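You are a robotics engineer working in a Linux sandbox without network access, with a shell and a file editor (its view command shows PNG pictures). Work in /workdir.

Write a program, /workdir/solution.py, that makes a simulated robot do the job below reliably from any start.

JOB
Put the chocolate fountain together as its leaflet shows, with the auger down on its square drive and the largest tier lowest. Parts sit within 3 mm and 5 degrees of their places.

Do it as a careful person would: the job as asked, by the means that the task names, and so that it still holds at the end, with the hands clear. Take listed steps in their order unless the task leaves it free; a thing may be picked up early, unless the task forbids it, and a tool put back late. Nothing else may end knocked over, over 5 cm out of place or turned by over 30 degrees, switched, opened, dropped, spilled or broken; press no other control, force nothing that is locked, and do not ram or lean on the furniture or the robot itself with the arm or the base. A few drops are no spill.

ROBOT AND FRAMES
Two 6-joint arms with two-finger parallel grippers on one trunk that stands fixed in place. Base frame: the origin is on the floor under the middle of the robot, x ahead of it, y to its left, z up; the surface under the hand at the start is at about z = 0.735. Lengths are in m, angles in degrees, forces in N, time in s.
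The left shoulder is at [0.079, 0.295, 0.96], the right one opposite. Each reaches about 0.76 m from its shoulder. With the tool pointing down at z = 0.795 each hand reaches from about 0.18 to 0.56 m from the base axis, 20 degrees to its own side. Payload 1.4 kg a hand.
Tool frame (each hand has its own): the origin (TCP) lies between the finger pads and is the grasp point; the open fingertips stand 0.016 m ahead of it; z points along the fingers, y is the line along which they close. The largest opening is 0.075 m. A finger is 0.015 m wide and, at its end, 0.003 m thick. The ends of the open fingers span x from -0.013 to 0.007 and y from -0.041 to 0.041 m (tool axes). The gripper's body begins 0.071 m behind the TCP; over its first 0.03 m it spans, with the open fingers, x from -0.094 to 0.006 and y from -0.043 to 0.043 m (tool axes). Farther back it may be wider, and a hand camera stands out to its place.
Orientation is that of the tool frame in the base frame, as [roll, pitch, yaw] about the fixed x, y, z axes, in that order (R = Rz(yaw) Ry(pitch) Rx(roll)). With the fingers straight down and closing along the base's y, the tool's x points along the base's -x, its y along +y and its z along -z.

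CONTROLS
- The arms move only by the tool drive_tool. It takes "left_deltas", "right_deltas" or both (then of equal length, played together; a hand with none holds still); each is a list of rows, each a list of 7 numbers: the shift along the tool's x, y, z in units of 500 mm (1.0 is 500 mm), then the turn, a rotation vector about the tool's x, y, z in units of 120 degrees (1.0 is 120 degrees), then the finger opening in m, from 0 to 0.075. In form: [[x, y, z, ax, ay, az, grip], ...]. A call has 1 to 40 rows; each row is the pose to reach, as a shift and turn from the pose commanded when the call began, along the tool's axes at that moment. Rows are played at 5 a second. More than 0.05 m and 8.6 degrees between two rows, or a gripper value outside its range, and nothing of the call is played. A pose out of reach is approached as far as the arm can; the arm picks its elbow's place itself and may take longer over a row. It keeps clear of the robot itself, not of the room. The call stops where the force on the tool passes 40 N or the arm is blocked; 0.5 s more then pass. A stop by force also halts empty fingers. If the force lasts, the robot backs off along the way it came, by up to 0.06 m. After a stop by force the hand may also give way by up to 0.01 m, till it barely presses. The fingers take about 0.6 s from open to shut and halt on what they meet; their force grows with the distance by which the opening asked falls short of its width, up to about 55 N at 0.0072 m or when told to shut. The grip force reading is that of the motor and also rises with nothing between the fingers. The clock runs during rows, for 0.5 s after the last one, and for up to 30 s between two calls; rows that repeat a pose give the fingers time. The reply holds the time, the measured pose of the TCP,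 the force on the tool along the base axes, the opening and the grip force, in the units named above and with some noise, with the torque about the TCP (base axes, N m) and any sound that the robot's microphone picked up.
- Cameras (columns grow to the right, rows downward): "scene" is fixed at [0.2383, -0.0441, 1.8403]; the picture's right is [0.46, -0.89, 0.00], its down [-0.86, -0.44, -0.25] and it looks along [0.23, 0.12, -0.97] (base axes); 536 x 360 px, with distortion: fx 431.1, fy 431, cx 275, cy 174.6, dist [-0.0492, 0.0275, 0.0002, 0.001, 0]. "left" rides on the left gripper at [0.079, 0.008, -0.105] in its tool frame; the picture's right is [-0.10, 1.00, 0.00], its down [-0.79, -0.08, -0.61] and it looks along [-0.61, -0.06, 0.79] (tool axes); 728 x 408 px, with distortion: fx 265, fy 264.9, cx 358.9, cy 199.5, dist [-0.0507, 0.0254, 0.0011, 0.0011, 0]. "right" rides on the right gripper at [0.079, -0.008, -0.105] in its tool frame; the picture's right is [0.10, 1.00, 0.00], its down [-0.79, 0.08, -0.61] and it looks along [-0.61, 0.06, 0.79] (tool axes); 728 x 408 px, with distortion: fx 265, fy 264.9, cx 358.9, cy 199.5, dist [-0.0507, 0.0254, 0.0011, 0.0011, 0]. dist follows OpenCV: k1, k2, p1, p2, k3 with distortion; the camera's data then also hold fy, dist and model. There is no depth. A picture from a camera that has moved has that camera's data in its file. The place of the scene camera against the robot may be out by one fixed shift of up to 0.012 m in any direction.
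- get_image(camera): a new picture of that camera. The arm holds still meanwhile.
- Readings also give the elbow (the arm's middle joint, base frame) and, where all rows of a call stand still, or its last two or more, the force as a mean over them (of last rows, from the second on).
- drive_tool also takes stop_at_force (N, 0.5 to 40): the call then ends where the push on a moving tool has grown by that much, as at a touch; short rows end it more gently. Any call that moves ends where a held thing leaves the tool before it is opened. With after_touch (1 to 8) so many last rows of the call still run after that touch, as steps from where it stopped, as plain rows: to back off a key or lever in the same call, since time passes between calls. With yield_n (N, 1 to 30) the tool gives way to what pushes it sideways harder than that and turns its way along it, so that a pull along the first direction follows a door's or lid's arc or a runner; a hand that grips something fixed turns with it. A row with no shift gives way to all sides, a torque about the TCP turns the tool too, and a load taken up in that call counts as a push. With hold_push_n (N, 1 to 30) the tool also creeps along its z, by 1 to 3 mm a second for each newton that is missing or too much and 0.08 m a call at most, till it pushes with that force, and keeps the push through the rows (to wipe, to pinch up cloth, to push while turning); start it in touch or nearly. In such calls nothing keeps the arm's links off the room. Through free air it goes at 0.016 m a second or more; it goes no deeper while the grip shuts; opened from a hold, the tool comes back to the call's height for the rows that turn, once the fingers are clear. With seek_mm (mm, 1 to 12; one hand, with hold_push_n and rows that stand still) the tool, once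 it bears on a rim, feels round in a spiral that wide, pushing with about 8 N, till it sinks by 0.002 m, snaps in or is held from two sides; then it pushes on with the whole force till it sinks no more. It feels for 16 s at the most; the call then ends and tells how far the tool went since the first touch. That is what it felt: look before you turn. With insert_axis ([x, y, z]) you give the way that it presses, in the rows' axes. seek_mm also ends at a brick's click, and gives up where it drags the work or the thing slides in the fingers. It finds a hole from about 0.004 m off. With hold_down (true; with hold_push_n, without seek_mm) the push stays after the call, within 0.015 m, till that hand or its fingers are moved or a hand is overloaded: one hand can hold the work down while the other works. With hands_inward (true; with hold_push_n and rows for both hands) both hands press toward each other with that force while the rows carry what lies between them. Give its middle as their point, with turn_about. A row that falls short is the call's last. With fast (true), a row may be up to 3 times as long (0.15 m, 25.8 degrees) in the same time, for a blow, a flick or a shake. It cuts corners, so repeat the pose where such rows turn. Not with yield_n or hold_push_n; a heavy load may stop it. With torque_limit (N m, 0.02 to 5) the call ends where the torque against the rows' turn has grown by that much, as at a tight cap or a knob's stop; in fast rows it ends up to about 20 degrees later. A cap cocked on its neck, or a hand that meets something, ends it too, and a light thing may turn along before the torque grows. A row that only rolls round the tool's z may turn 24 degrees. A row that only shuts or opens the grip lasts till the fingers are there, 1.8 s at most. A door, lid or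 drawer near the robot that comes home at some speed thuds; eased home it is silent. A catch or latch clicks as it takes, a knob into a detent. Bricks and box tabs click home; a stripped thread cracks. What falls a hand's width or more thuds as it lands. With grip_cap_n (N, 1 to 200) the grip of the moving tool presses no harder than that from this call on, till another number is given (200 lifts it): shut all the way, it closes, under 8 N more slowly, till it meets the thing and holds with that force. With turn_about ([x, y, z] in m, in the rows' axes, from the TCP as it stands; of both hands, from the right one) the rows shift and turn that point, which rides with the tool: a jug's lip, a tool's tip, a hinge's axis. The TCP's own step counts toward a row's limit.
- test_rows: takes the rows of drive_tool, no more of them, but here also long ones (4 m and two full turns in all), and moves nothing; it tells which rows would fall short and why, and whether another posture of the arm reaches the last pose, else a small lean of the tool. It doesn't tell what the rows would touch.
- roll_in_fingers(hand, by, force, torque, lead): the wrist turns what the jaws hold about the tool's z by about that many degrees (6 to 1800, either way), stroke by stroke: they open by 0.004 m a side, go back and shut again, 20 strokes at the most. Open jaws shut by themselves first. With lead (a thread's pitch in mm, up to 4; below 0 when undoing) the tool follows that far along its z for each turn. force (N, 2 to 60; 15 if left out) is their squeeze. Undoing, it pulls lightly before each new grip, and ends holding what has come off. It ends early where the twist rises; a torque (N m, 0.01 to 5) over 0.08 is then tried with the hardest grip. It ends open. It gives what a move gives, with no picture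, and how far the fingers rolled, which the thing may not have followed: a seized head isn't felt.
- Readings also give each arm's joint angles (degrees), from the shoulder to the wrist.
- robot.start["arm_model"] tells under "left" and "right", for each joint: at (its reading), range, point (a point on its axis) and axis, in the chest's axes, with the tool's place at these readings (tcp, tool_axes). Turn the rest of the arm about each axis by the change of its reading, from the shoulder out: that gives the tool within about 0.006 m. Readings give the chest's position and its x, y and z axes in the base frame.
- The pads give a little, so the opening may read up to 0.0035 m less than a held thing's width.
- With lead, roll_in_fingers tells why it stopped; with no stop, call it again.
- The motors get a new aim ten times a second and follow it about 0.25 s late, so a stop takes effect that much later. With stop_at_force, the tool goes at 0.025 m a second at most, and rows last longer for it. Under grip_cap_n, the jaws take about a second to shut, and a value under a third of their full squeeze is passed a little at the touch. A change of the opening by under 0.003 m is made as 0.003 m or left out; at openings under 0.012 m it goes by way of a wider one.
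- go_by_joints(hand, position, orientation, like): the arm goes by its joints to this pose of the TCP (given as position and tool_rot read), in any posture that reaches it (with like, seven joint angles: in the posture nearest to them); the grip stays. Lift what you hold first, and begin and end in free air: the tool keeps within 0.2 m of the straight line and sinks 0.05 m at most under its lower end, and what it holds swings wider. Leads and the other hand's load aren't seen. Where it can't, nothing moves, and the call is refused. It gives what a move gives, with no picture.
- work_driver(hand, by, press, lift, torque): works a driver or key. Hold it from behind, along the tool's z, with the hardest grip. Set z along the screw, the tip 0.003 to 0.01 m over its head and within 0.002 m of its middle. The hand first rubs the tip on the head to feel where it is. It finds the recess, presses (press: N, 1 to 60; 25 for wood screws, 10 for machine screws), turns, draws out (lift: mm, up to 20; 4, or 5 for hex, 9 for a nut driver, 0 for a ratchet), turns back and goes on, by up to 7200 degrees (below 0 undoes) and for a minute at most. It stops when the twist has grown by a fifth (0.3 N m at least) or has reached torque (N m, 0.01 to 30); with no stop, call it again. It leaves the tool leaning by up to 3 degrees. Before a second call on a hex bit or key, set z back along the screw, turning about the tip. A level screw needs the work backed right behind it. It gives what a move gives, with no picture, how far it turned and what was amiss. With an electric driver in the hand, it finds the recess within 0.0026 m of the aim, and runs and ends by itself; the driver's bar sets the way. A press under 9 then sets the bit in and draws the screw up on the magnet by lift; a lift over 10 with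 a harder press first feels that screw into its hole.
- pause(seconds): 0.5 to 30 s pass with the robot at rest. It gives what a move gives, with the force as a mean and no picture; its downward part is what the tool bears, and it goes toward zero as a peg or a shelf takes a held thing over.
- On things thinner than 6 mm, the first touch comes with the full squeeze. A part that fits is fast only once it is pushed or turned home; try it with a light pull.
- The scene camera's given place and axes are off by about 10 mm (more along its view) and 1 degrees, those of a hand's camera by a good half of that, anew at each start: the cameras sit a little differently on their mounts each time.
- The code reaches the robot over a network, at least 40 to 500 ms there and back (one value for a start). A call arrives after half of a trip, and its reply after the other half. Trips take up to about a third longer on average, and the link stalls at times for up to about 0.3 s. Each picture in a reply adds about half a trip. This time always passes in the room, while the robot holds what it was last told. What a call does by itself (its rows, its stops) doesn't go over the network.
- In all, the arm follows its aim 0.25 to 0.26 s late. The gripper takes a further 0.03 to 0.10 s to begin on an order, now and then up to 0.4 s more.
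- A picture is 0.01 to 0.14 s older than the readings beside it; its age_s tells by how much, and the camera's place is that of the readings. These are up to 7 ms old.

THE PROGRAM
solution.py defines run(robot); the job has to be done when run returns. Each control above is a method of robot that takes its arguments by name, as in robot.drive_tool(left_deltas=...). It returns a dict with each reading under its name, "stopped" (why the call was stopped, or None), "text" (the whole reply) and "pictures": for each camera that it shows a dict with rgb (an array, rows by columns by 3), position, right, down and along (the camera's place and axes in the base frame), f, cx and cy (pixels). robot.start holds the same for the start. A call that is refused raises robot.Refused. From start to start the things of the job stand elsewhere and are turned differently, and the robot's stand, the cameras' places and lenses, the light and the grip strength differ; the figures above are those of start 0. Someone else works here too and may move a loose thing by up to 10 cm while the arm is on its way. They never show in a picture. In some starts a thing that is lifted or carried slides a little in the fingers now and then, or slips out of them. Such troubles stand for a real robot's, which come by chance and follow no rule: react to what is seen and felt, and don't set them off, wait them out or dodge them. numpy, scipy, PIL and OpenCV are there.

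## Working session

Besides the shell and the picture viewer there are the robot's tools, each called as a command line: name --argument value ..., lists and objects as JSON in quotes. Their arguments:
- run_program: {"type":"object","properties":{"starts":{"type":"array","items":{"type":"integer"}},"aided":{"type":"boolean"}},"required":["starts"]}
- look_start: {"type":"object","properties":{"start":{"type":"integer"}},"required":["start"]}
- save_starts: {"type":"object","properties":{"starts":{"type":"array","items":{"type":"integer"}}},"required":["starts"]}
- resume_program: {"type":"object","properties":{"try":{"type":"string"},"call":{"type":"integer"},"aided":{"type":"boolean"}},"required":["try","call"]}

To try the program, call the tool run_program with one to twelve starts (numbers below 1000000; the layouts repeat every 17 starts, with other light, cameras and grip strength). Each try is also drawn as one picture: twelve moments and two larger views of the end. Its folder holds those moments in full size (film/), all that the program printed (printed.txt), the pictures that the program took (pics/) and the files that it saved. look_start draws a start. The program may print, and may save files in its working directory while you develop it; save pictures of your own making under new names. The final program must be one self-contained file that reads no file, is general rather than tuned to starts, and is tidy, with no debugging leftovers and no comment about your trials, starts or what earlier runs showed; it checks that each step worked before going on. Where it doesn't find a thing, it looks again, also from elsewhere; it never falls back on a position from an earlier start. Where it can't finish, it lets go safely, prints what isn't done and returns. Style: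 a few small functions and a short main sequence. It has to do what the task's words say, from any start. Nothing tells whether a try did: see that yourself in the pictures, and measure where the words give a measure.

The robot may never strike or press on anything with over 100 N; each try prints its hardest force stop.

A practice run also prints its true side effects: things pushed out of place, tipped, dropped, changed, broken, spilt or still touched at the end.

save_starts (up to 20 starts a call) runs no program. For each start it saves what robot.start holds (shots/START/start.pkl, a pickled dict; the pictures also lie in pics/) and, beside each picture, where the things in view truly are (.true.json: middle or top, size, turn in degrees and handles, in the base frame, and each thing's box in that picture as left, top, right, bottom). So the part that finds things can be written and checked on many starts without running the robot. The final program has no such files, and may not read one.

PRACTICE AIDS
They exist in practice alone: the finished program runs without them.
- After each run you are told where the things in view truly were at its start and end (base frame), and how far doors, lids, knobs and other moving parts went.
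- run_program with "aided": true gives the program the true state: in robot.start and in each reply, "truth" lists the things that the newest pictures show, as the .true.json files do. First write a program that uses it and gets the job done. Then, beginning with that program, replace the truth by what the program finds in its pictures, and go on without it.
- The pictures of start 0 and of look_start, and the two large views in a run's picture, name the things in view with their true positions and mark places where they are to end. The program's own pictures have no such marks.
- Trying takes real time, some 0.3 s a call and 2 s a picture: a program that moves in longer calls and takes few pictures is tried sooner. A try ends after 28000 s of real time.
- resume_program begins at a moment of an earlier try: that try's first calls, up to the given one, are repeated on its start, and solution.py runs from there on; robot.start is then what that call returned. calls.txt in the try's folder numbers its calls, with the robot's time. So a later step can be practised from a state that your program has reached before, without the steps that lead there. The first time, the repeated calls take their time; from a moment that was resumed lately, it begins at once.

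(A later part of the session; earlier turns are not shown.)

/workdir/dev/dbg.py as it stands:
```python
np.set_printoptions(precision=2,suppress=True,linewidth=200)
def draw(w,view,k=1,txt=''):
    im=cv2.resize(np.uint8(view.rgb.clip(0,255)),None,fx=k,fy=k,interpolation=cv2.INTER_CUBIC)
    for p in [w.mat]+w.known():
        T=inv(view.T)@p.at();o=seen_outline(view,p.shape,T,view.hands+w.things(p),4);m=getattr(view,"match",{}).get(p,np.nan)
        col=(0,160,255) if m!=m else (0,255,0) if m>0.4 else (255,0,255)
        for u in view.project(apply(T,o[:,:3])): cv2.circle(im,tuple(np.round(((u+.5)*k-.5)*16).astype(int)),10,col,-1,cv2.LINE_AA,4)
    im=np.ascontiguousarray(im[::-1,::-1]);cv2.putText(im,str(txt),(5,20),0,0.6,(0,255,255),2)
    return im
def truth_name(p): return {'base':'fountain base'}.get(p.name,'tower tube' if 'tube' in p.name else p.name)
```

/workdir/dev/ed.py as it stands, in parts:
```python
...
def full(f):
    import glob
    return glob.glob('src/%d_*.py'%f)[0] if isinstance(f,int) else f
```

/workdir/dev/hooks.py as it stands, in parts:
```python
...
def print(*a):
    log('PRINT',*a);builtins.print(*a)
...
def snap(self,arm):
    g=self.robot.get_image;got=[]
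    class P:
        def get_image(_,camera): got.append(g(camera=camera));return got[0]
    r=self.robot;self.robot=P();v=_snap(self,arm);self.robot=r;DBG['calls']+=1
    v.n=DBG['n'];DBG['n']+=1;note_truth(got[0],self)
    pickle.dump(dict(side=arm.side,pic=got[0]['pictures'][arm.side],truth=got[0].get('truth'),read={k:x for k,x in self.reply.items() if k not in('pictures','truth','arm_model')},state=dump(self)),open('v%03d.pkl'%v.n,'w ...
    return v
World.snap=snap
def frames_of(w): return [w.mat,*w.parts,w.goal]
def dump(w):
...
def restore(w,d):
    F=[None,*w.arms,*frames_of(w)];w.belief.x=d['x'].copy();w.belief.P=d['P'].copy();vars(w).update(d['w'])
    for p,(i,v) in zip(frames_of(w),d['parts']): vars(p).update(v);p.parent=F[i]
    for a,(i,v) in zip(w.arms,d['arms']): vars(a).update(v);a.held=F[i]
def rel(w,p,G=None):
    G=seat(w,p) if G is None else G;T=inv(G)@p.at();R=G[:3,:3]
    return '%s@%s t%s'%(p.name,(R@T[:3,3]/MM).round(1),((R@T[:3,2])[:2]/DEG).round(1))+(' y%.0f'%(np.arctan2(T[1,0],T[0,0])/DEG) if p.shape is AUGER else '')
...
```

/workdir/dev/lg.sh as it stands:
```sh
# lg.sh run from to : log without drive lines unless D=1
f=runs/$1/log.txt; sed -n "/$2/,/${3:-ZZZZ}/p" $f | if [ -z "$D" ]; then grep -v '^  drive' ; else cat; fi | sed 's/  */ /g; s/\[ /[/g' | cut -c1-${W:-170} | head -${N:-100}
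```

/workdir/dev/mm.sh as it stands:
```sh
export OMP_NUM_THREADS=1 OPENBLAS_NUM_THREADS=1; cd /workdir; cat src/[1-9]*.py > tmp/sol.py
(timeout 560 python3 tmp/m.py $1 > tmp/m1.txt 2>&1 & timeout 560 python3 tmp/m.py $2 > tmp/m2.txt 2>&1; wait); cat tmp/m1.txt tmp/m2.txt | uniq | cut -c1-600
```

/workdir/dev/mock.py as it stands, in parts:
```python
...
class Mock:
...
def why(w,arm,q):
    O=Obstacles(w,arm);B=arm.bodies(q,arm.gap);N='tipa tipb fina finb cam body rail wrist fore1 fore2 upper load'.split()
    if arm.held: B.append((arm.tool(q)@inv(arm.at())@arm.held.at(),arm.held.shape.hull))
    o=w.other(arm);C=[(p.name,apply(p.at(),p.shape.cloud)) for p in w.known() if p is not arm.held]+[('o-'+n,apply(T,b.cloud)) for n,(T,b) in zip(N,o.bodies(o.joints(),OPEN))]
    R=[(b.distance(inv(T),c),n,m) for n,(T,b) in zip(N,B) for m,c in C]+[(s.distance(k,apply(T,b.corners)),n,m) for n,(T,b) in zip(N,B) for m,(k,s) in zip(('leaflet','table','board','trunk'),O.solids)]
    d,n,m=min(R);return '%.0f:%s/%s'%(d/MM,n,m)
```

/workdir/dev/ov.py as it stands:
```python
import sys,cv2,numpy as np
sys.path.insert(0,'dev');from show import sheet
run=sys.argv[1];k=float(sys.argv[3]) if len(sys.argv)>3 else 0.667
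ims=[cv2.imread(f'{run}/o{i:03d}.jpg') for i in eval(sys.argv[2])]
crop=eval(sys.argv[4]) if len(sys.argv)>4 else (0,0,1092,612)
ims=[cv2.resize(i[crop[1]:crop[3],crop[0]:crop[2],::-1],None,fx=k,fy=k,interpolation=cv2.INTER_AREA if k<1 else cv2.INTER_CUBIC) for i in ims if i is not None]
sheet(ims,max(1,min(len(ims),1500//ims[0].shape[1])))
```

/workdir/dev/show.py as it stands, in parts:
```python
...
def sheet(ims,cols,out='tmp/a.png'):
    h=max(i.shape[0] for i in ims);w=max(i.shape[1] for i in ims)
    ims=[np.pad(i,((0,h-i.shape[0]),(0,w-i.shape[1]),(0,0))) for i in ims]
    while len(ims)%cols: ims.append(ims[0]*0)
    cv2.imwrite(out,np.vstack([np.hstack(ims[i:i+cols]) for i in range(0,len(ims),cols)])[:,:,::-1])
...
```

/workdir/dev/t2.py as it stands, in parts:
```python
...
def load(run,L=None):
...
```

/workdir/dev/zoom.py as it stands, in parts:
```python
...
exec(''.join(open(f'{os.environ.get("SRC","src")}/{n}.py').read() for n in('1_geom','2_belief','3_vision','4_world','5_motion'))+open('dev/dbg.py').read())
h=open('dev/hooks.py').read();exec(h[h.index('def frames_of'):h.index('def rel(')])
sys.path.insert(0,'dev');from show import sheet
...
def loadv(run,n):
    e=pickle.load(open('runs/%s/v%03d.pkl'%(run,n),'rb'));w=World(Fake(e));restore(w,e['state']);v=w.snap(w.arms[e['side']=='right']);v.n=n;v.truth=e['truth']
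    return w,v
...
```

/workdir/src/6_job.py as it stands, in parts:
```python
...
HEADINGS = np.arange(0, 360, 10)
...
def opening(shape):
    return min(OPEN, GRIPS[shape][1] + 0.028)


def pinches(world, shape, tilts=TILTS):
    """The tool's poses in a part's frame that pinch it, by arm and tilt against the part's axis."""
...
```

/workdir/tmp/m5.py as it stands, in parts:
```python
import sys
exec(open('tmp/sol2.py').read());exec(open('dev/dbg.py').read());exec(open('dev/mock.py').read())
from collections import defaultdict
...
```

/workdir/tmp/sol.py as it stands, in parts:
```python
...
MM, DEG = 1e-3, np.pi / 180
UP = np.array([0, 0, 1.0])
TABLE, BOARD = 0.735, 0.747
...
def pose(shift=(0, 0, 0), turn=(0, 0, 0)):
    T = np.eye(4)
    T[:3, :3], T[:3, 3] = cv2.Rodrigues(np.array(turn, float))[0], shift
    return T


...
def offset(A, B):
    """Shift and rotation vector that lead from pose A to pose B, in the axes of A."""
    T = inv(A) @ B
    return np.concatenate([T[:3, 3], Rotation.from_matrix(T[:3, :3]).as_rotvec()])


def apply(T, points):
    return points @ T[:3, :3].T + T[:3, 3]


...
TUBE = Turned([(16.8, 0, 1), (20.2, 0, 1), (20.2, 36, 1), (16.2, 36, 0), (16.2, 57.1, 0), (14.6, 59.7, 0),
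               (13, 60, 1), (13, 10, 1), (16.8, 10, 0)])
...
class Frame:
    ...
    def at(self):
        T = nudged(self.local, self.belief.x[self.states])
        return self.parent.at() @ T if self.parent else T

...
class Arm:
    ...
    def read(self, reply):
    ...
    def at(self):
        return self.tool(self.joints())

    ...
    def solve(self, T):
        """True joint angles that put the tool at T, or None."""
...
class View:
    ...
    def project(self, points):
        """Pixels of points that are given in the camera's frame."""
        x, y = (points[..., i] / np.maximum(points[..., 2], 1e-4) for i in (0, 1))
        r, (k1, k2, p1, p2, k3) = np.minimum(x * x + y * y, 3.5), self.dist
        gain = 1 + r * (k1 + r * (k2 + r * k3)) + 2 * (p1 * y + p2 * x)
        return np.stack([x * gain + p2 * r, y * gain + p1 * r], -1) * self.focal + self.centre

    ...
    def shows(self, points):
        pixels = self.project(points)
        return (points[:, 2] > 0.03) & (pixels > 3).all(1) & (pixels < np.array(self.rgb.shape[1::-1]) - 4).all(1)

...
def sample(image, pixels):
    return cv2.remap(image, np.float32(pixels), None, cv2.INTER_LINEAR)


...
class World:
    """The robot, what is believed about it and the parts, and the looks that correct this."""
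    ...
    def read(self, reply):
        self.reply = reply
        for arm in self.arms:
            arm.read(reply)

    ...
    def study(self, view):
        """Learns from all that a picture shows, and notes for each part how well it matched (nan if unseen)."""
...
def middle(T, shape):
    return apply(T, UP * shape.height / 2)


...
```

run_program --starts '[37,40,50,44,41,36,39,48]' --aided true

```text
start 37: the program ran to its end; ended at 1096 s after 475 calls; force stops 0; side effects: none; picture: runs/013_start37/film.png
truly, at the start (base frame, m): fountain base middle [0.385, 0.025, 0.787], turned -90.0 degrees; tower tube middle [0.428, 0.211, 0.777], turned -169.0 degrees; basin middle [0.435, 0.369, 0.763], turned 135.0 degrees; tower tube middle [0.261, 0.471, 0.755], turned -12.0 degrees; auger middle [0.415, 0.15, 0.833], turned -90.0 degrees; medium tier middle [0.275, -0.145, 0.763], turned -90.0 degrees; large tier middle [0.435, -0.274, 0.763], turned 89.0 degrees; tower tube middle [0.347, 0.144, 0.777], turned 56.0 degrees; crown middle [0.255, 0.032, 0.759], turned -128.0 degrees; small tier middle [0.253, -0.295, 0.763], turned -54.0 degrees; fountain board middle [0.325, 0.025, 0.753], turned -90.0 degrees; fountain leaflet middle [0.641, -0.033, 0.868], turned -83.0 degrees
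truly, at the end (base frame, m): fountain base middle [0.385, 0.025, 0.787], turned -90.0 degrees; tower tube middle [0.385, 0.025, 0.849], turned 160.0 degrees; basin middle [0.384, 0.026, 0.813], turned 66.0 degrees; tower tube middle [0.384, 0.025, 0.949], turned -125.0 degrees; medium tier middle [0.385, 0.025, 0.903], turned -131.0 degrees; large tier middle [0.385, 0.025, 0.853], turned 89.0 degrees; tower tube middle [0.384, 0.025, 0.899], turned 65.0 degrees; crown middle [0.384, 0.025, 0.981], turned -58.0 degrees; small tier middle [0.384, 0.025, 0.953], turned -7.0 degrees
The fountain is complete.

start 40: the program ran to its end; ended at 773 s after 379 calls; force stops 0; side effects: none; picture: runs/013_start40/film.png
truly, at the start (base frame, m): fountain base middle [0.406, 0.012, 0.787], turned -170.0 degrees; tower tube middle [0.381, 0.342, 0.777], turned -11.0 degrees; basin middle [0.535, 0.25, 0.763], turned -90.0 degrees; tower tube middle [0.39, 0.212, 0.777], turned -90.0 degrees; auger middle [0.565, 0.1, 0.833], turned -90.0 degrees; medium tier middle [0.411, -0.183, 0.763], turned 162.0 degrees; large tier middle [0.558, -0.363, 0.763], turned -147.0 degrees; tower tube middle [0.36, 0.135, 0.777], turned -73.0 degrees; crown middle [0.539, -0.137, 0.759], turned 170.0 degrees; small tier middle [0.41, -0.325, 0.763], turned -90.0 degrees; fountain board middle [0.475, -0.025, 0.753], turned -90.0 degrees
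truly, at the end (base frame, m): fountain base middle [0.406, 0.012, 0.787], turned -170.0 degrees; tower tube middle [0.406, 0.012, 0.899], turned -92.0 degrees; basin middle [0.406, 0.013, 0.813], turned -139.0 degrees; auger middle [0.406, 0.012, 0.895], turned -80.0 degrees; medium tier middle [0.407, 0.012, 0.903], turned -169.0 degrees; large tier middle [0.406, 0.013, 0.853], turned -136.0 degrees; tower tube middle [0.406, 0.012, 0.949], turned -70.0 degrees; crown middle [0.407, 0.012, 0.981], turned -159.0 degrees; small tier middle [0.406, 0.011, 0.953], turned -39.0 degrees
The fountain is complete.

start 50: the program ran to its end; ended at 746 s after 336 calls; force stops 0; side effects: none; picture: runs/013_start50/film.png
truly, at the start (base frame, m): fountain base middle [0.491, -0.133, 0.787], turned -178.0 degrees; tower tube middle [0.205, 0.318, 0.756], turned 176.0 degrees; basin middle [0.527, 0.224, 0.763], turned -38.0 degrees; tower tube middle [0.355, -0.191, 0.777], turned 18.0 degrees; auger middle [0.515, 0.0, 0.833], turned -90.0 degrees; medium tier middle [0.347, -0.324, 0.763], turned -155.0 degrees; large tier middle [0.517, -0.382, 0.763], turned 102.0 degrees; tower tube middle [0.468, 0.023, 0.777], turned 174.0 degrees; crown middle [0.52, -0.265, 0.759], turned -90.0 degrees; small tier middle [0.365, -0.52, 0.76], turned 120.0 degrees; fountain board middle [0.425, -0.125, 0.753], turned -90.0 degrees; fountain leaflet middle [0.726, -0.146, 0.868], turned -87.0 degrees
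truly, at the end (base frame, m): fountain base middle [0.491, -0.133, 0.787], turned -178.0 degrees; tower tube middle [0.205, 0.318, 0.756], turned 176.0 degrees; basin middle [0.492, -0.133, 0.813], turned -84.0 degrees; auger middle [0.491, -0.133, 0.895], turned -88.0 degrees; medium tier middle [0.489, -0.133, 0.903], turned -59.0 degrees; large tier middle [0.491, -0.133, 0.853], turned 74.0 degrees; tower tube middle [0.49, -0.134, 0.899], turned -173.0 degrees; crown middle [0.52, -0.265, 0.759], turned -90.0 degrees; small tier middle [0.365, -0.52, 0.76], turned 120.0 degrees
large tier: it slipped out of the fingers
upper tube: no grip was found
upper tube: no grip was found
upper tube: no grip was found
upper tube: no grip was found
upper tube: no grip was found
upper tube: no grip was found
upper tube: no grip was found
upper tube: no grip was found
upper tube: no grip was found
upper tube: no grip was found
Not done: upper tube, small tier, crown

start 44: the program ran to its end; ended at 986 s after 436 calls; force stops 0; side effects: none; picture: runs/013_start44/film.png
truly, at the start (base frame, m): fountain base middle [0.483, -0.025, 0.787], turned -89.0 degrees; tower tube middle [0.272, 0.401, 0.756], turned -172.0 degrees; basin middle [0.435, 0.295, 0.763], turned 74.0 degrees; tower tube middle [0.338, 0.081, 0.777], turned -89.0 degrees; auger middle [0.512, 0.1, 0.833], turned -89.0 degrees; medium tier middle [0.375, -0.196, 0.763], turned -89.0 degrees; large tier middle [0.502, -0.362, 0.763], turned 128.0 degrees; tower tube middle [0.438, 0.101, 0.777], turned -149.0 degrees; crown middle [0.296, -0.002, 0.759], turned -74.0 degrees; small tier middle [0.536, -0.17, 0.763], turned 141.0 degrees; fountain board middle [0.423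, -0.026, 0.753], turned -89.0 degrees
truly, at the end (base frame, m): fountain base middle [0.483, -0.025, 0.787], turned -89.0 degrees; tower tube middle [0.482, -0.024, 0.949], turned 121.0 degrees; basin middle [0.483, -0.025, 0.813], turned 15.0 degrees; medium tier middle [0.482, -0.024, 0.903], turned -90.0 degrees; large tier middle [0.482, -0.024, 0.853], turned 131.0 degrees; tower tube middle [0.482, -0.025, 0.899], turned -150.0 degrees; crown middle [0.481, -0.024, 0.981], turned -132.0 degrees; small tier middle [0.482, -0.024, 0.953], turned 151.0 degrees
The fountain is complete.

start 41: the program ran to its end; ended at 799 s after 405 calls; force stops 0; side effects: none; picture: runs/013_start41/film.png
truly, at the start (base frame, m): fountain base middle [0.385, 0.025, 0.787], turned -90.0 degrees; tower tube middle [0.263, 0.027, 0.777], turned -159.0 degrees; basin middle [0.385, 0.3, 0.763], turned -90.0 degrees; tower tube middle [0.226, 0.097, 0.777], turned 78.0 degrees; auger middle [0.415, 0.15, 0.833], turned -90.0 degrees; medium tier middle [0.275, -0.145, 0.763], turned -90.0 degrees; large tier middle [0.403, -0.267, 0.763], turned -90.0 degrees; tower tube middle [0.234, 0.381, 0.777], turned 31.0 degrees; crown middle [0.391, -0.12, 0.759], turned 23.0 degrees; small tier middle [0.26, -0.323, 0.763], turned 130.0 degrees; fountain board middle [0.325, 0.025, 0.753], turned -90.0 degrees; fountain leaflet middle [0.645, 0.09, 0.868], turned -89.0 degrees
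truly, at the end (base frame, m): fountain base middle [0.385, 0.025, 0.787], turned -90.0 degrees; basin middle [0.385, 0.026, 0.813], turned -150.0 degrees; tower tube middle [0.386, 0.027, 0.949], turned 149.0 degrees; auger middle [0.385, 0.025, 0.895], turned -89.0 degrees; medium tier middle [0.386, 0.026, 0.903], turned -138.0 degrees; large tier middle [0.385, 0.026, 0.853], turned -80.0 degrees; tower tube middle [0.385, 0.026, 0.899], turned -116.0 degrees; crown middle [0.386, 0.027, 0.981], turned 37.0 degrees; small tier middle [0.386, 0.027, 0.953], turned -96.0 degrees
The fountain is complete.

start 36: the program ran to its end; ended at 722 s after 278 calls; force stops 0; side effects: none; picture: runs/013_start36/film.png
truly, at the start (base frame, m): fountain base middle [0.386, 0.03, 0.787], turned -90.0 degrees; tower tube middle [0.222, 0.17, 0.777], turned 77.0 degrees; basin middle [0.387, 0.305, 0.763], turned -90.0 degrees; tower tube middle [0.193, 0.051, 0.777], turned -19.0 degrees; auger middle [0.416, 0.155, 0.833], turned -90.0 degrees; medium tier middle [0.289, -0.156, 0.763], turned -91.0 degrees; large tier middle [0.399, -0.308, 0.763], turned -18.0 degrees; tower tube middle [0.34, 0.146, 0.777], turned 142.0 degrees; crown middle [0.39, -0.163, 0.759], turned -15.0 degrees; small tier middle [0.259, -0.27, 0.763], turned -90.0 degrees; fountain board middle [0.326, 0.03, 0.753], turned -90.0 degrees; fountain leaflet middle [0.622, 0.017, 0.868], turned -85.0 degrees
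truly, at the end (base frame, m): fountain base middle [0.386, 0.03, 0.787], turned -90.0 degrees; tower tube middle [0.222, 0.17, 0.777], turned 77.0 degrees; basin middle [0.385, 0.03, 0.813], turned -150.0 degrees; tower tube middle [0.193, 0.051, 0.777], turned -19.0 degrees; auger middle [0.386, 0.03, 0.895], turned -90.0 degrees; medium tier middle [0.289, -0.156, 0.763], turned -91.0 degrees; large tier middle [0.399, -0.308, 0.763], turned -18.0 degrees; tower tube middle [0.34, 0.146, 0.777], turned 142.0 degrees; crown middle [0.39, -0.163, 0.759], turned -15.0 degrees; small tier middle [0.259, -0.27, 0.763], turned -90.0 degrees
lower tube: it is no longer where it was
lower tube: it or the base isn't to be seen
lower tube: it is no longer where it was
lower tube: it is no longer where it was
lower tube: it is no longer where it was
lower tube: it is no longer where it was
lower tube: it is no longer where it was
lower tube: it is no longer where it was
Not done: lower tube, large tier, middle tube, medium tier, upper tube, small tier, crown

start 39: the program ran to its end; ended at 1211 s after 523 calls; force stops 0; side effects: none; picture: runs/013_start39/film.png
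truly, at the start (base frame, m): fountain base middle [0.435, -0.125, 0.787], turned -90.0 degrees; tower tube middle [0.308, 0.016, 0.777], turned 119.0 degrees; basin middle [0.446, 0.183, 0.763], turned -7.0 degrees; tower tube middle [0.261, -0.093, 0.777], turned -40.0 degrees; auger middle [0.465, 0.0, 0.833], turned -90.0 degrees; medium tier middle [0.325, -0.295, 0.763], turned -90.0 degrees; large tier middle [0.528, -0.467, 0.76], turned 77.0 degrees; tower tube middle [0.238, 0.046, 0.777], turned 92.0 degrees; crown middle [0.28, -0.179, 0.759], turned 55.0 degrees; small tier middle [0.31, -0.425, 0.763], turned -90.0 degrees; fountain board middle [0.375, -0.125, 0.753], turned -90.0 degrees; fountain leaflet middle [0.679, -0.087, 0.868], turned -87.0 degrees
truly, at the end (base frame, m): fountain base middle [0.435, -0.125, 0.787], turned -90.0 degrees; basin middle [0.435, -0.125, 0.813], turned -39.0 degrees; tower tube middle [0.435, -0.126, 0.899], turned -131.0 degrees; auger middle [0.435, -0.125, 0.895], turned -91.0 degrees; medium tier middle [0.436, -0.126, 0.903], turned -132.0 degrees; large tier middle [0.435, -0.126, 0.853], turned 134.0 degrees; tower tube middle [0.435, -0.125, 0.949], turned 10.0 degrees; crown middle [0.435, -0.125, 0.981], turned -21.0 degrees; small tier middle [0.435, -0.126, 0.953], turned 33.0 degrees
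basin: it slipped out of the fingers
large tier: it is no longer where it was
middle tube: it slipped out of the fingers
The fountain is complete.

start 48: the program ran to its end; ended at 1024 s after 472 calls; force stops 0; side effects: none; picture: runs/013_start48/film.png
truly, at the start (base frame, m): fountain base middle [0.384, 0.014, 0.787], turned -90.0 degrees; tower tube middle [0.251, 0.391, 0.777], turned 165.0 degrees; basin middle [0.443, 0.342, 0.763], turned -177.0 degrees; tower tube middle [0.263, 0.012, 0.777], turned -116.0 degrees; auger middle [0.414, 0.139, 0.833], turned -90.0 degrees; medium tier middle [0.234, -0.161, 0.763], turned -27.0 degrees; large tier middle [0.476, -0.281, 0.763], turned -94.0 degrees; tower tube middle [0.202, 0.132, 0.777], turned 65.0 degrees; crown middle [0.418, -0.126, 0.759], turned -90.0 degrees; small tier middle [0.26, -0.356, 0.763], turned 124.0 degrees; fountain board middle [0.324, 0.015, 0.753], turned -90.0 degrees; fountain leaflet middle [0.644, 0.065, 0.868], turned -90.0 degrees
truly, at the end (base frame, m): fountain base middle [0.384, 0.014, 0.787], turned -90.0 degrees; tower tube middle [0.382, 0.015, 0.949], turned 17.0 degrees; basin middle [0.383, 0.015, 0.813], turned 112.0 degrees; medium tier middle [0.383, 0.015, 0.903], turned -83.0 degrees; large tier middle [0.382, 0.015, 0.853], turned -92.0 degrees; tower tube middle [0.382, 0.015, 0.899], turned -42.0 degrees; crown middle [0.383, 0.015, 0.981], turned -76.0 degrees; small tier middle [0.382, 0.015, 0.953], turned -111.0 degrees
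The fountain is complete.
```

```bash
cd /workdir; N=60 W=420 bash dev/lg.sh 013_start36 'SURVEY' 'PICK basin' | head -4;  N=40 W=420 bash dev/lg.sh 013_start36 'PICK lower'
```

```text
SURVEY c0 rt0
 TRUTH fountain base (0.386, 0.03, 0.787) 0 -90.0
 TRUTH tower tube (0.222, 0.17, 0.777) 0 0
 TRUTH basin (0.387, 0.305, 0.763) 0 0
PICK lower tube c101 rt441
PLAN lower tube c101 rt444
 = plan ('left', 'tilts', [0, 0], 'q', [array([57., 20., 125., 36., 89., 56.]), array([8., 29., 111., 41., 90., -83.])], 'cost inf', 'STAGE [[0. 0. 1. ]\n [0.41 0.3 0.75]]')
 look 37 l c104 base:98 basi:68 lowe:26 larg:74 midd:71 medi:77 smal:81 mat:41 d [0.2 0.7 -0.1]
PRINT lower tube: it is no longer where it was
SURVEY c105 rt460
 = survey [('base', [0.376, 0.033, 0.778], 0), 'lower tube MISSING', ('large tier', [0.388, -0.306, 0.763], 0), ('middle tube', [0.213, 0.173, 0.777], 0), ('medium tier', [0.279, -0.153, 0.763], 0), ('upper tube', [0.332, 0.149, 0.777], 0), ('small tier', [0.249, -0.267, 0.763], 0), ('crown', [0.38, -0.161, 0.759], 0)]
PRINT lower tube: it or the base isn't to be seen
SURVEY c126 rt527
 = survey [('base', [0.376, 0.033, 0.778], 0), ('lower tube', [0.183, 0.055, 0.777], 0), ('large tier', [0.388, -0.306, 0.763], 0), ('middle tube', [0.213, 0.173, 0.777], 0), ('medium tier', [0.279, -0.153, 0.763], 0), ('upper tube', [0.332, 0.149, 0.777], 0), ('small tier', [0.249, -0.267, 0.763], 0), ('crown', [0.38, -0.161, 0.759], 0)]
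PICK lower tube c148 rt608
PLAN lower tube c148 rt612
 = plan ('left', 'tilts', [0, 0], 'q', [array([57., 20., 125., 36., 89., 56.]), array([-3., 32., 106., 43., 90., -83.])], 'cost inf', 'STAGE [[0. 0. 1. ]\n [0.42 0.37 0.75]]')
 look 58 l c151 base:98 basi:75 lowe:29 larg:72 midd:73 medi:80 smal:76 mat:42 d [0.2 0.4 -0.2]
PRINT lower tube: it is no longer where it was
SURVEY c152 rt636
 = survey [('base', [0.376, 0.033, 0.778], 0), ('lower tube', [0.183, 0.055, 0.777], 0), ('large tier', [0.388, -0.306, 0.763], 0), ('middle tube', [0.213, 0.173, 0.777], 0), ('medium tier', [0.279, -0.153, 0.763], 0), ('upper tube', [0.332, 0.149, 0.777], 0), ('small tier', [0.249, -0.267, 0.763], 0), ('crown', [0.38, -0.161, 0.759], 0)]
PICK lower tube c173 rt694
PLAN lower tube c173 rt700
 = plan ('left', 'tilts', [0, 0], 'q', [array([57., 19., 125., 36., 89., 56.]), array([4., 33., 104., 44., 90., -87.])], 'cost inf', 'STAGE [[0. 0. 1. ]\n [0.43 0.33 0.75]]')
 look 69 l c176 base:96 basi:67 lowe:25 larg:79 midd:71 medi:82 smal:76 mat:42 d [0.3 0.3 -0.2]
PRINT lower tube: it is no longer where it was
SURVEY c177 rt729
 = survey [('base', [0.376, 0.033, 0.778], 0), ('lower tube', [0.183, 0.054, 0.777], 0), ('large tier', [0.388, -0.306, 0.763], 0), ('middle tube', [0.213, 0.173, 0.777], 0), ('medium tier', [0.279, -0.153, 0.763], 0), ('upper tube', [0.332, 0.149, 0.777], 0), ('small tier', [0.249, -0.267, 0.763], 0), ('crown', [0.38, -0.161, 0.759], 0)]
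PICK lower tube c198 rt780
PLAN lower tube c198 rt784
 = plan ('left', 'tilts', [0, 0], 'q', [array([57., 20., 125., 36., 89., 56.]), array([2., 34., 103., 44., 90., -88.])], 'cost inf', 'STAGE [[0. 0. 1. ]\n [0.44 0.34 0.75]]')
 look 80 l c201 base:96 basi:67 lowe:26 larg:73 midd:72 medi:80 smal:78 mat:42 d [0.2 0.3 -0.2]
PRINT lower tube: it is no longer where it was
SURVEY c202 rt806
 = survey [('base', [0.376, 0.033, 0.778], 0), ('lower tube', [0.183, 0.054, 0.777], 0), ('large tier', [0.388, -0.306, 0.763], 0), ('middle tube', [0.213, 0.173, 0.777], 0), ('medium tier', [0.279, -0.153, 0.763], 0), ('upper tube', [0.332, 0.148, 0.777], 0), ('small tier', [0.249, -0.267, 0.763], 0), ('crown', [0.38, -0.161, 0.759], 0)]
PICK lower tube c223 rt867
PLAN lower tube c223 rt872
 = plan ('left', 'tilts', [0, 0], 'q', [array([57., 19., 125., 36., 89., 56.]), array([8., 29., 112., 41., 90., -82.])], 'cost inf', 'STAGE [[0. 0. 1. ]\n [0.41 0.3 0.75]]')
 look 91 l c226 base:97 basi:71 lowe:26 larg:77 midd:75 medi:81 smal:80 mat:37 d [0.1 0.4 -0.4]
PRINT lower tube: it is no longer where it was
SURVEY c227 rt904
 = survey [('base', [0.376, 0.033, 0.778], 0), ('lower tube', [0.183, 0.054, 0.777], 0), ('large tier', [0.388, -0.306, 0.763], 0), ('middle tube', [0.214, 0.173, 0.777], 0), ('medium tier', [0.279, -0.153, 0.763], 0), ('upper tube', [0.332, 0.148, 0.777], 0), ('small tier', [0.249, -0.267, 0.763], 0), ('crown', [0.38, -0.161, 0.759], 0)]
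PICK lower tube c248 rt967
PLAN lower tube c248 rt973
```

```bash
cd /workdir && for s in 37 40 50 44 41 39 48; do echo "== $s $(grep -c '' runs/013_start$s/log.txt) $(grep -o 'rt[0-9]*' runs/013_start$s/log.txt | tail -1)"; grep -E '^[A-Z]' runs/013_start$s/log.txt | grep -v '^PLAN' | sed 's/ c[0-9]* rt.*//; s/DESCEND.*/d/; s/SET_DOWN.*/v/; s/CARRY /:/; s/PICK /| /; s/:left/l/; s/:right/r/' | tr '\n' ' ' | sed 's/d d/dd/g; s/d d/dd/g'; echo; done
```

```text
== 37 622 rt2182
SURVEY | crown l v dd | basin l v dd MEASURE_DRIVE | auger l v d | lower tube l v dddddd | large tier r v dd | middle tube l v dddd | medium tier r v dd | upper tube l v dddd | small tier l v ddd | crown r v dd WITHDRAW PRINT The fountain is complete. 
== 40 493 rt1471
SURVEY | basin l v dd MEASURE_DRIVE | auger l v d | lower tube l v ddd | large tier r v dd | middle tube l v ddd | medium tier r v dd | upper tube l v ddd | small tier r v dd | crown r v d WITHDRAW PRINT The fountain is complete. 
== 50 462 rt1398
SURVEY | basin l v dd MEASURE_DRIVE | auger r v d | lower tube r v dddd | large tier PRINT large tier: it slipped out of the fingers SURVEY | large tier r v ddd | middle tube r v dddd | medium tier r v dd | upper tube PRINT upper tube: no grip was found | upper tube PRINT upper tube: no grip was found | upper tube PRINT upper tube: no grip was found | upper tube PRINT upper tube: no grip was found | upper tube PRINT upper tube: no grip was found | upper tube PRINT upper tube: no grip was found | upper tube PRINT upper tube: no grip was found | upper tube PRINT upper tube: no grip was found | upper tube PRINT upper tube: no grip was found | upper tube PRINT upper tube: no grip was found WITHDRAW PRINT Not done: upper tube, small tier, crown 
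== 44 577 rt2131
SURVEY | basin l v dd MEASURE_DRIVE | auger l v d | lower tube r v ddddd | large tier r v dd | middle tube l v ddddddd | medium tier r v dd | upper tube l v ddd | small tier r v dd | crown r v d WITHDRAW PRINT The fountain is complete. 
== 41 528 rt1547
SURVEY | basin l v dd MEASURE_DRIVE | auger l v d | lower tube r v ddddd | large tier r v dd | middle tube l v ddd | medium tier r v dd | upper tube l v ddd | small tier r v dd | crown r v dd WITHDRAW PRINT The fountain is complete. 
== 39 657 rt2218
SURVEY | basin l PRINT basin: it slipped out of the fingers SURVEY | basin l v dd MEASURE_DRIVE | auger r v d | lower tube l v dddddd | large tier PRINT large tier: it is no longer where it was SURVEY | large tier r v dd | middle tube r PRINT middle tube: it slipped out of the fingers SURVEY | middle tube r v ddd | medium tier r v dd | upper tube r v ddd | small tier r v ddd | crown r v d WITHDRAW PRINT The fountain is complete. 
== 48 612 rt2091
SURVEY | lower tube l v dd | basin l v dd MEASURE_DRIVE | auger l v d | lower tube l v dddd | large tier r v dddd | middle tube r v ddddddd | medium tier r v dd | upper tube l v ddd | small tier r v dd | crown r v dd WITHDRAW PRINT The fountain is complete. 
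```

```bash
cd /workdir && python3 dev/ov.py runs/013_start36 "[37]" 1.2; for s in 50 39; do grep -B5 -A6 'slipped' runs/013_start$s/log.txt | sed 's/  */ /g' | cut -c1-330; echo; done; grep -B5 -A3 'no longer' runs/013_start39/log.txt | sed 's/  */ /g' | cut -c1-230; grep 'TRUTH large' runs/013_start39/log.txt
```

```text
 drive r t336/624 [ 513 -387 781] e L [0. 0. 0.] F [ 0 -1 2] g41.4/52 
 look 54 r c156 base:80 basi:77 larg:93 medi:93 mat:93 d [-0. -0.3 0.1] large tier@[ 28. -248.5 -90. ] t[-0.2 -0.2] dh[ 0.1 0.5 -0. 0.2 -0.1]
 TRUTH large tier (0.513, -0.381, 0.763) 0 0
 drive r t342/635 [ 511 -387 837] e L [0. 0. 0.] F [0 0 0] g69.9/0 
 drive r t342/635 [ 511 -387 837] e [-1.6 0.6 -4.1] L [0. 0. 0.] F [0 0 0] g69.9/0 
PRINT large tier: it slipped out of the fingers
SURVEY c158 rt635
 drive r t346/638 [ 301 -436 1060] e [ 1.5 3.5 -0. ] L [0. 0. 0.] F [ 0 -1 0] g69.9/0 
 drive l t349/641 [352 416 988] e [ 1.3 -0.8 -1.1] L [0. 0. 0.] F [0 1 0] g74.9/0 
 drive l t352/645 [ 408 137 1015] e [-2. -0.7 -0.8] L [0. 0. 0.] F [2 0 0] g74.9/0 
 drive l t357/649 [411 346 986] e [ 1.2 -3.7 1.3] L [0. 0. 0.] F [0 0 0] g74.9/0 
 drive l t360/652 [299 247 998] e [ 2.1 -0.6 -2.5] L [0. 0. 0.] F [3 1 1] g74.9/0 

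PLAN basin c33 rt171
 = plan ('left', 'tilts', [34, 35], 'q', [array([ 16., 20., 125., 2., 88., -3.]), array([ 47., 52., 71., 23., 82., -11.])], 'cost 1.6', '')
 TRUTH basin (0.451, 0.154, 0.763) 0 0
 drive l t94/177 [466 145 981] e L [0. 0. 0.] F [0 0 1] g68.1/0 
 drive l t94/177 [466 145 981] e [ 27.2 264.9 118. ] L [0. 0. 0.] F [0 0 1] g68.1/0 
PRINT basin: it slipped out of the fingers
SURVEY c35 rt177
 drive l t98/180 [ 348 419 1001] e [ 0.8 -0.1 -1.2] L [0. 0. 0.] F [ 1 -1 0] g75.0/0 
 drive l t102/185 [ 475 200 1004] e [-1.1 0.3 1.5] L [0. 0. 0.] F [0 0 1] g75.0/0 
 drive l t105/189 [ 422 296 1008] e [ 1. -1.5 -1.5] L [0. 0. 0.] F [ 1 -1 0] g75.0/0 
 drive l t109/193 [338 256 999] e [ 2.7 -0.7 -0.3] L [0. 0. 0.] F [1 0 1] g75.0/0 
 drive l t114/198 [ 280 233 1027] e [ 2.2 1.4 -0.6] L [0. 0. 0.] F [0 0 1] g75.0/0 
--
PLAN middle tube c290 rt1211
 = plan ('right', 'tilts', [40, 41], 'q', [array([ 29., 2., 135., 29., 52., -65.]), array([ 24., 8., 116., 16., 90., 3.])], 'cost 0.7', '')
 TRUTH tower tube (0.255, -0.095, 0.777) 0 0
 drive r t675/1217 [ 263 -111 943] e L [0. 0. 0.] F [0 0 1] g59.8/0 
 drive r t675/1217 [ 263 -111 943] e [-172.5 16.3 -106.4] L [0. 0. 0.] F [0 0 1] g59.8/0 
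PRINT middle tube: it slipped out of the fingers
SURVEY c292 rt1217
 drive r t679/1221 [ 300 -439 1060] e [0.2 1.5 0.1] L [0. 0. 0.] F [-1 1 -1] g59.8/0 
 drive l t682/1223 [295 439 997] e [ 3.7 -0.2 0.3] L [0. 0. 0.] F [1 1 1] g75.0/0 
 drive l t686/1230 [424 111 974] e [-1.4 0.5 -1.5] L [0. 0. 0.] F [ 0 1 -1] g75.0/0 
 drive l t690/1234 [ 399 270 1039] e [ 2.7 -3.3 -4.7] L [0. 0. 0.] F [ 0 -1 0] g75.0/0 
 drive l t693/1238 [ 311 220 1024] e [ 2.1 0.1 -0.8] L [0. 0. 0.] F [0 0 1] g75.0/0 

PLAN large tier c205 rt884
 = plan ('right', 'tilts', [60, 60], 'q', [array([-33., 48., 102., -6., 40., -45.]), array([ 21., 10., 143., -32., 81., -5.])], 'cost 2.6', '')
 drive l t478/890 [ 303 439 1056] e [ 2.5 -1.3 -4.1] L [0. 0. 0.] F [-1 -1 -1] g60.2/0 
 drive r t482/893 [ 520 -473 837] e [-7.6 0.3 -2.6] L [0. 0. 0.] F [-1 1 0] g69.8/0 
 look 70 r c208 basi:100 auge:55 larg:18 mat:91 d [-0.6 0.9 -1. ]
PRINT large tier: it is no longer where it was
SURVEY c208 rt895
 drive r t487/898 [ 300 -441 1058] e [ 0. -1.2 -1.9] L [0. 0. 0.] F [ 0 -1 -1] g69.8/0 
 drive l t490/901 [273 382 994] e [1.9 0.8 2. ] L [0. 0. 0.] F [0 0 1] g75.0/0 
      TRUTH large tier (0.528, -0.467, 0.76) 9 0
      TRUTH large tier (0.435, -0.126, 0.853) 0 0
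```

View /workdir/tmp/a.png

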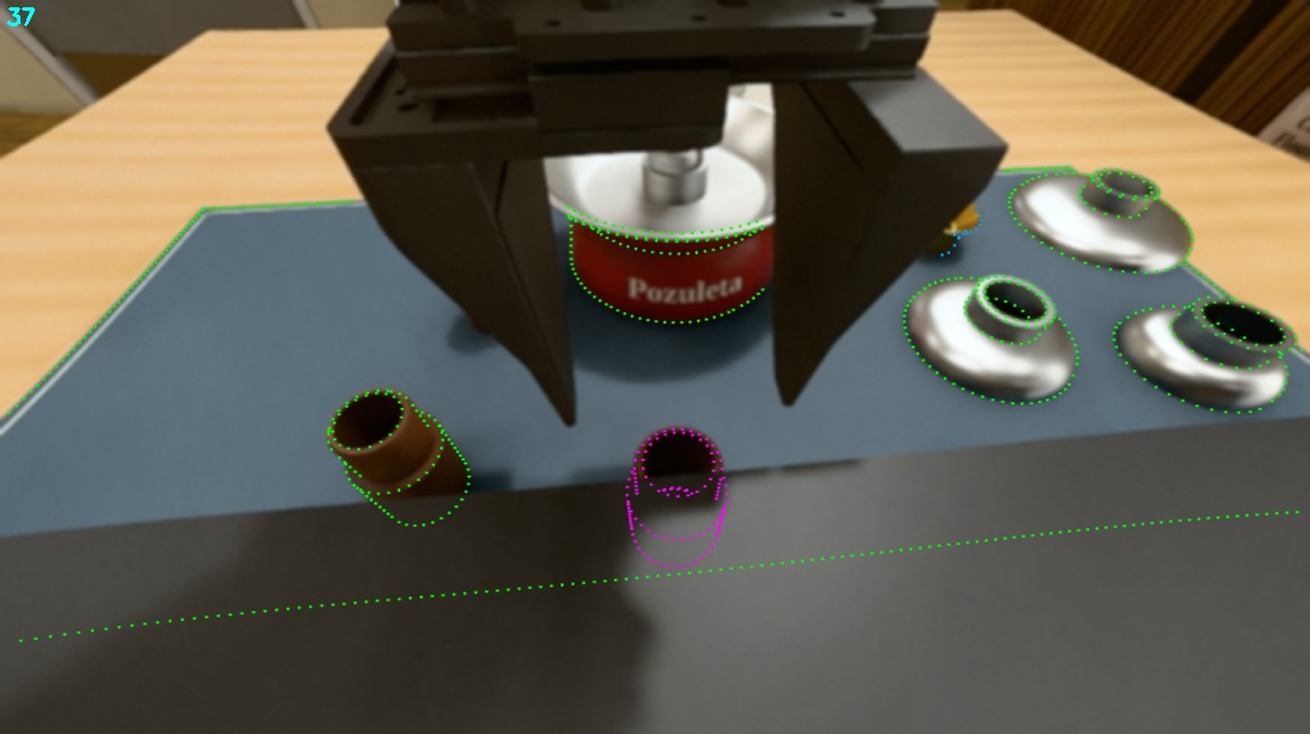

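```bash
cd /workdir && export OMP_NUM_THREADS=1 OPENBLAS_NUM_THREADS=1 && cp -r src tmp/src013 && cat > dev/st.py <<'E'
# loads a recorded state: w,v=loadv(run,n)
import sys,pickle,os,glob
exec(''.join(open(f).read() for f in sorted(glob.glob(os.environ.get("SRC","src")+'/[1-9]*.py')))+open('dev/dbg.py').read()+open('dev/mock.py').read())
h=open('dev/hooks.py').read();exec(h[h.index('def frames_of'):h.index('def rel(')])
sys.path.insert(0,'dev');from show import sheet
class Fake:
    Refused=Mock.Refused
    def __init__(s,e): s.start=e['read'];s.e=e
    def get_image(s,camera): return {'pictures':{camera:s.e['pic']}}
def raw(run,n): return pickle.load(open('runs/%s/v%03d.pkl'%(run,n),'rb'))
def loadv(run,n):
    e=raw(run,n);w=World(Fake(e));restore(w,e['state']);v=w.snap(w.arms[e['side']=='right']);v.n=n;v.truth=e['truth'];w.due=next((p for p in w.parts if not p.placed),None)
    return w,v
E
cat > tmp/a.py <<'E'
exec(open('dev/st.py').read())
for r in sorted(glob.glob('runs/013_*')):
    run=r[5:];w,v=loadv(run,60)
    tb=[t for n in range(10) for t in raw(run,n)['truth'] if t['name']=='fountain board'][0]
    M=pose((*tb['centre'][:2],BOARD),UP*(tb['yaw']+90)*DEG)
    print(run,'mat-truth',(w.mat.at()[:2,3]-tb['centre'][:2])/MM,'yaw %.1f'%(offset(M,w.mat.at())[5]/DEG),*[offset(a.root.local,M@inv(w.mat.at())@a.root.at())/[MM,MM,MM,DEG,DEG,DEG] for a in w.arms], raw(run,0)['read']['chest position'])
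w,v=loadv('013_start50',len(glob.glob('runs/013_start50/v*.pkl'))-1)
p=w.parts[7];print(p.at(),middle(p.at(),p.shape))
arm=w.arms[0];res=[];p.known=False
for (a,tilt),g in pinches(w,p.shape).items():
    if a is arm:
        for hd in HEADINGS:
            tool=p.at()@pose(turn=UP*hd*DEG)@g
            if tool[2,2]>-.3: continue
            qs=[arm.solve(pose(UP*z)@tool) for z in (0,.04,.065)]
            if all(q is not None for q in qs):
                arm.gap=opening(TUBE);res.append((min(int(why(w,arm,q).split(':')[0]) for q in qs[:2]),tilt,hd,[why(w,arm,q) for q in qs],(qs[0]/DEG).round()))
for x in sorted(res,key=lambda x:-x[0])[:14]: print(*x)
E
python3 tmp/a.py
```

```text
013_start36 mat-truth [-9.71  2.79] yaw -0.6 [ 8.68 -1.59 -3.86  0.05 -1.08  0.89] [16.39 -7.95 -1.17 -0.29 -1.01  0.31] [-0.0001, -0.0001, 0.9601]
013_start37 mat-truth [-13.36  -1.64] yaw -0.4 [ 7.13  2.47 -2.35  0.11 -0.67  0.43] [24.55 -1.28 -7.94 -0.37 -0.65 -0.14] [0.0001, -0.0001, 0.9598]
013_start39 mat-truth [7.29 0.72] yaw -0.2 [-9.15  0.11 -1.74 -0.22 -1.25  0.12] [-10.19   0.66  -2.98  -0.02  -1.11   0.23] [0.0, 0.0, 0.9599]
013_start40 mat-truth [-2.22 -2.21] yaw 0.2 [ 4.45  3.38 -3.68  0.06 -1.25  0.04] [ 2.01  1.22 -5.66  0.07 -0.95  0.04] [0.0001, 0.0, 0.96]
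013_start41 mat-truth [4.73 1.65] yaw 0.3 [-1.24  0.12 -2.73 -0.07 -0.36 -0.17] [-7.99 -0.35 -1.24  0.05 -1.09 -0.13] [0.0, 0.0002, 0.9601]
013_start44 mat-truth [-12.57  -2.13] yaw -0.4 [13.87  5.15 -9.6  -0.24 -1.75  0.62] [13.72 -5.39 -4.24 -0.31 -1.77  0.3 ] [-0.0, -0.0002, 0.96]
013_start48 mat-truth [-1.14  5.12] yaw 0.7 [10.35 -2.55 -2.5  -0.31 -0.74 -0.57] [-7.26 -3.11 -0.7  -0.23 -1.33 -0.62] [-0.0001, -0.0002, 0.96]
013_start50 mat-truth [-3.02  2.84] yaw 0.5 [13.8   3.56 -1.58 -0.31 -1.13 -0.04] [-4.65 -1.75 -1.87 -0.02 -1.02 -0.57] [-0.0, 0.0, 0.96]
[[-0.   -1.    0.07  0.2 ]
 [-0.01  0.07  1.    0.29]
 [-1.    0.   -0.01  0.76]
 [ 0.    0.    0.    1.  ]] [0.2  0.32 0.76]
-4 70.0 40 ['-4:tipb/table', '-4:tipa/trunk', '-4:tipa/trunk'] [-28.  45. 122.  58.  92.  66.]
-4 75.0 40 ['-4:tipb/table', '-4:tipa/trunk', '-4:tipa/trunk'] [-25.  43. 124.  57.  95.  68.]
-4 80.0 40 ['-3:tipb/table', '-4:tipa/trunk', '-3:tipa/trunk'] [-22.  41. 125.  56.  97.  70.]
-4 85.0 40 ['-3:tipb/table', '-4:tipa/trunk', '-4:tipa/trunk'] [-19.  39. 126.  55. 100.  72.]
-5 -65.0 220 ['-5:tipa/table', '-5:tipb/trunk', '-5:tipb/trunk'] [ -13.   39.  126.   60.   77. -104.]
-5 -60.0 220 ['-5:tipa/table', '-5:tipb/trunk', '-5:tipb/trunk'] [ -17.   41.  125.   62.   75. -107.]
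-5 57.5 40 ['-5:tipb/table', '-5:tipa/trunk', '-5:tipa/trunk'] [-36.  51. 119.  61.  87.  61.]
-5 60.0 40 ['-5:tipb/table', '-5:tipa/trunk', '-5:tipa/trunk'] [-34.  50. 119.  60.  88.  62.]
-5 62.5 40 ['-5:tipb/table', '-5:tipa/trunk', '-4:tipa/trunk'] [-33.  48. 120.  60.  89.  63.]
-5 65.0 40 ['-4:tipb/table', '-5:tipa/trunk', '-4:tipa/trunk'] [-31.  47. 121.  59.  90.  64.]
-5 90.0 40 ['-3:tipb/table', '-5:tipa/trunk', '-4:tipa/trunk'] [-15.  38. 127.  54. 103.  75.]
-5 95.0 40 ['-3:tipb/table', '-5:tipa/trunk', '-4:tipa/trunk'] [-12.  37. 128.  54. 105.  77.]
-5 100.0 40 ['-4:tipb/table', '-5:tipa/trunk', '-5:tipa/trunk'] [ -8.  36. 129.  53. 108.  80.]
-6 -55.0 220 ['-5:tipa/table', '-6:tipb/trunk', '-5:tipb/trunk'] [ -20.   43.  123.   64.   72. -109.]
```

```bash
cd /workdir && export OMP_NUM_THREADS=1 OPENBLAS_NUM_THREADS=1 && cat > tmp/a.py <<'E'
exec(open('dev/st.py').read())
out=[]
for r in sorted(glob.glob('runs/013_*')):
    run=r[5:];w,v=loadv(run,10)
    tb=[t for n in range(10) for t in raw(run,n)['truth'] if t['name']=='fountain board'][0]
    M=pose((*tb['centre'][:2],BOARD),UP*(tb['yaw']+90)*DEG);row=[]
    for n in (4,9):
        e=raw(run,n);w.robot.e=e;w.read(e['read']);v=w.study(w.snap(w.arms[e['side']=='right']))
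        s=1 if n==4 else -1
        x,y=np.mgrid[200:120:-1,500:0:-0.7]*MM;y=y-(0.5 if s<0 else 0)
        P=np.dstack([x,y,0*x+.858]);im=np.uint8((sample(v.rgb,v.project(apply(inv(v.T)@w.mat.at()@inv(M),P)))*1.5).clip(0,255))
        im[37,::6]=(255,255,0)
        L,R=[(M@inv(w.mat.at())@a.root.at())[0,3]-.06 for a in w.arms]
        for c in range(3,im.shape[1],6): im[int(round(200-155-((L+R)/2+(L-R)/.6*y[0,c])/MM)),c]=(255,0,255)
        row.append(im)
    im=np.hstack(row);cv2.putText(im,run[-2:],(5,20),0,.6,(0,255,255),2);out.append(im)
sheet(out,1)
E
python3 tmp/a.py
```

```text
(no output)
```

View /workdir/tmp/a.png

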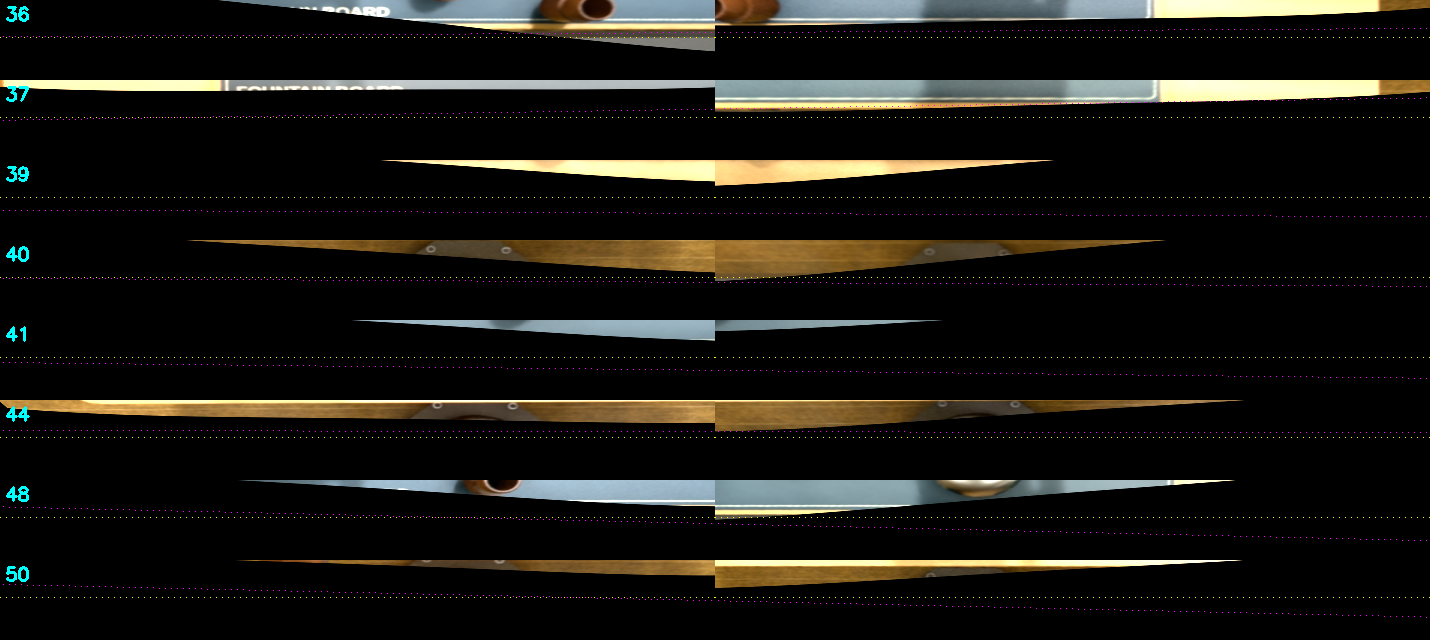

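```bash
cd /workdir && export OMP_NUM_THREADS=1 OPENBLAS_NUM_THREADS=1 && cat > tmp/a.py <<'E'
exec(open('dev/st.py').read())
out=[]
line=np.c_[np.full(40,.15),np.linspace(-.45,.45,40),np.full(40,.858)]
for r in sorted(glob.glob('runs/013_*')):
    run=r[5:];w,v=loadv(run,10)
    tb=[t for n in range(10) for t in raw(run,n)['truth'] if t['name']=='fountain board'][0]
    M=pose((*tb['centre'][:2],BOARD),UP*(tb['yaw']+90)*DEG);sc=[]
    for n in range(10,len(glob.glob(r+'/v*.pkl'))):
        e=raw(run,n);restore(w,e['state']);C=w.arms[e['side']=='right'].camera.at();sc.append((v.shows(apply(inv(C),line)).sum()*np.exp(-abs(C[0,3]-.16)/.1),n,C[:3,3]))
    for s,n,c in sorted(sc,key=lambda s:-s[0])[:2]:
        w,v=loadv(run,n);w.study(v)
        x,y=np.mgrid[200:120:-1,500:-500:-1.4]*MM
        P=np.dstack([x,y,0*x+.858]);im=np.uint8((sample(v.rgb,v.project(apply(inv(v.T)@w.mat.at()@inv(M),P)))*1.5).clip(0,255))
        im[37,::6]=(255,255,0)
        L,R=[(M@inv(w.mat.at())@a.root.at())[0,3]-.06 for a in w.arms]
        for k in range(3,im.shape[1],3): im[int(round(200-155-((L+R)/2+(L-R)/.6*y[0,k])/MM)),k]=(255,0,255)
        cv2.putText(im,'%s %d %s'%(run[-2:],n,c),(5,75),0,.5,(0,255,255),1);out.append(im)
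sheet(out,2)
E
python3 tmp/a.py
```

```text
(no output)
```

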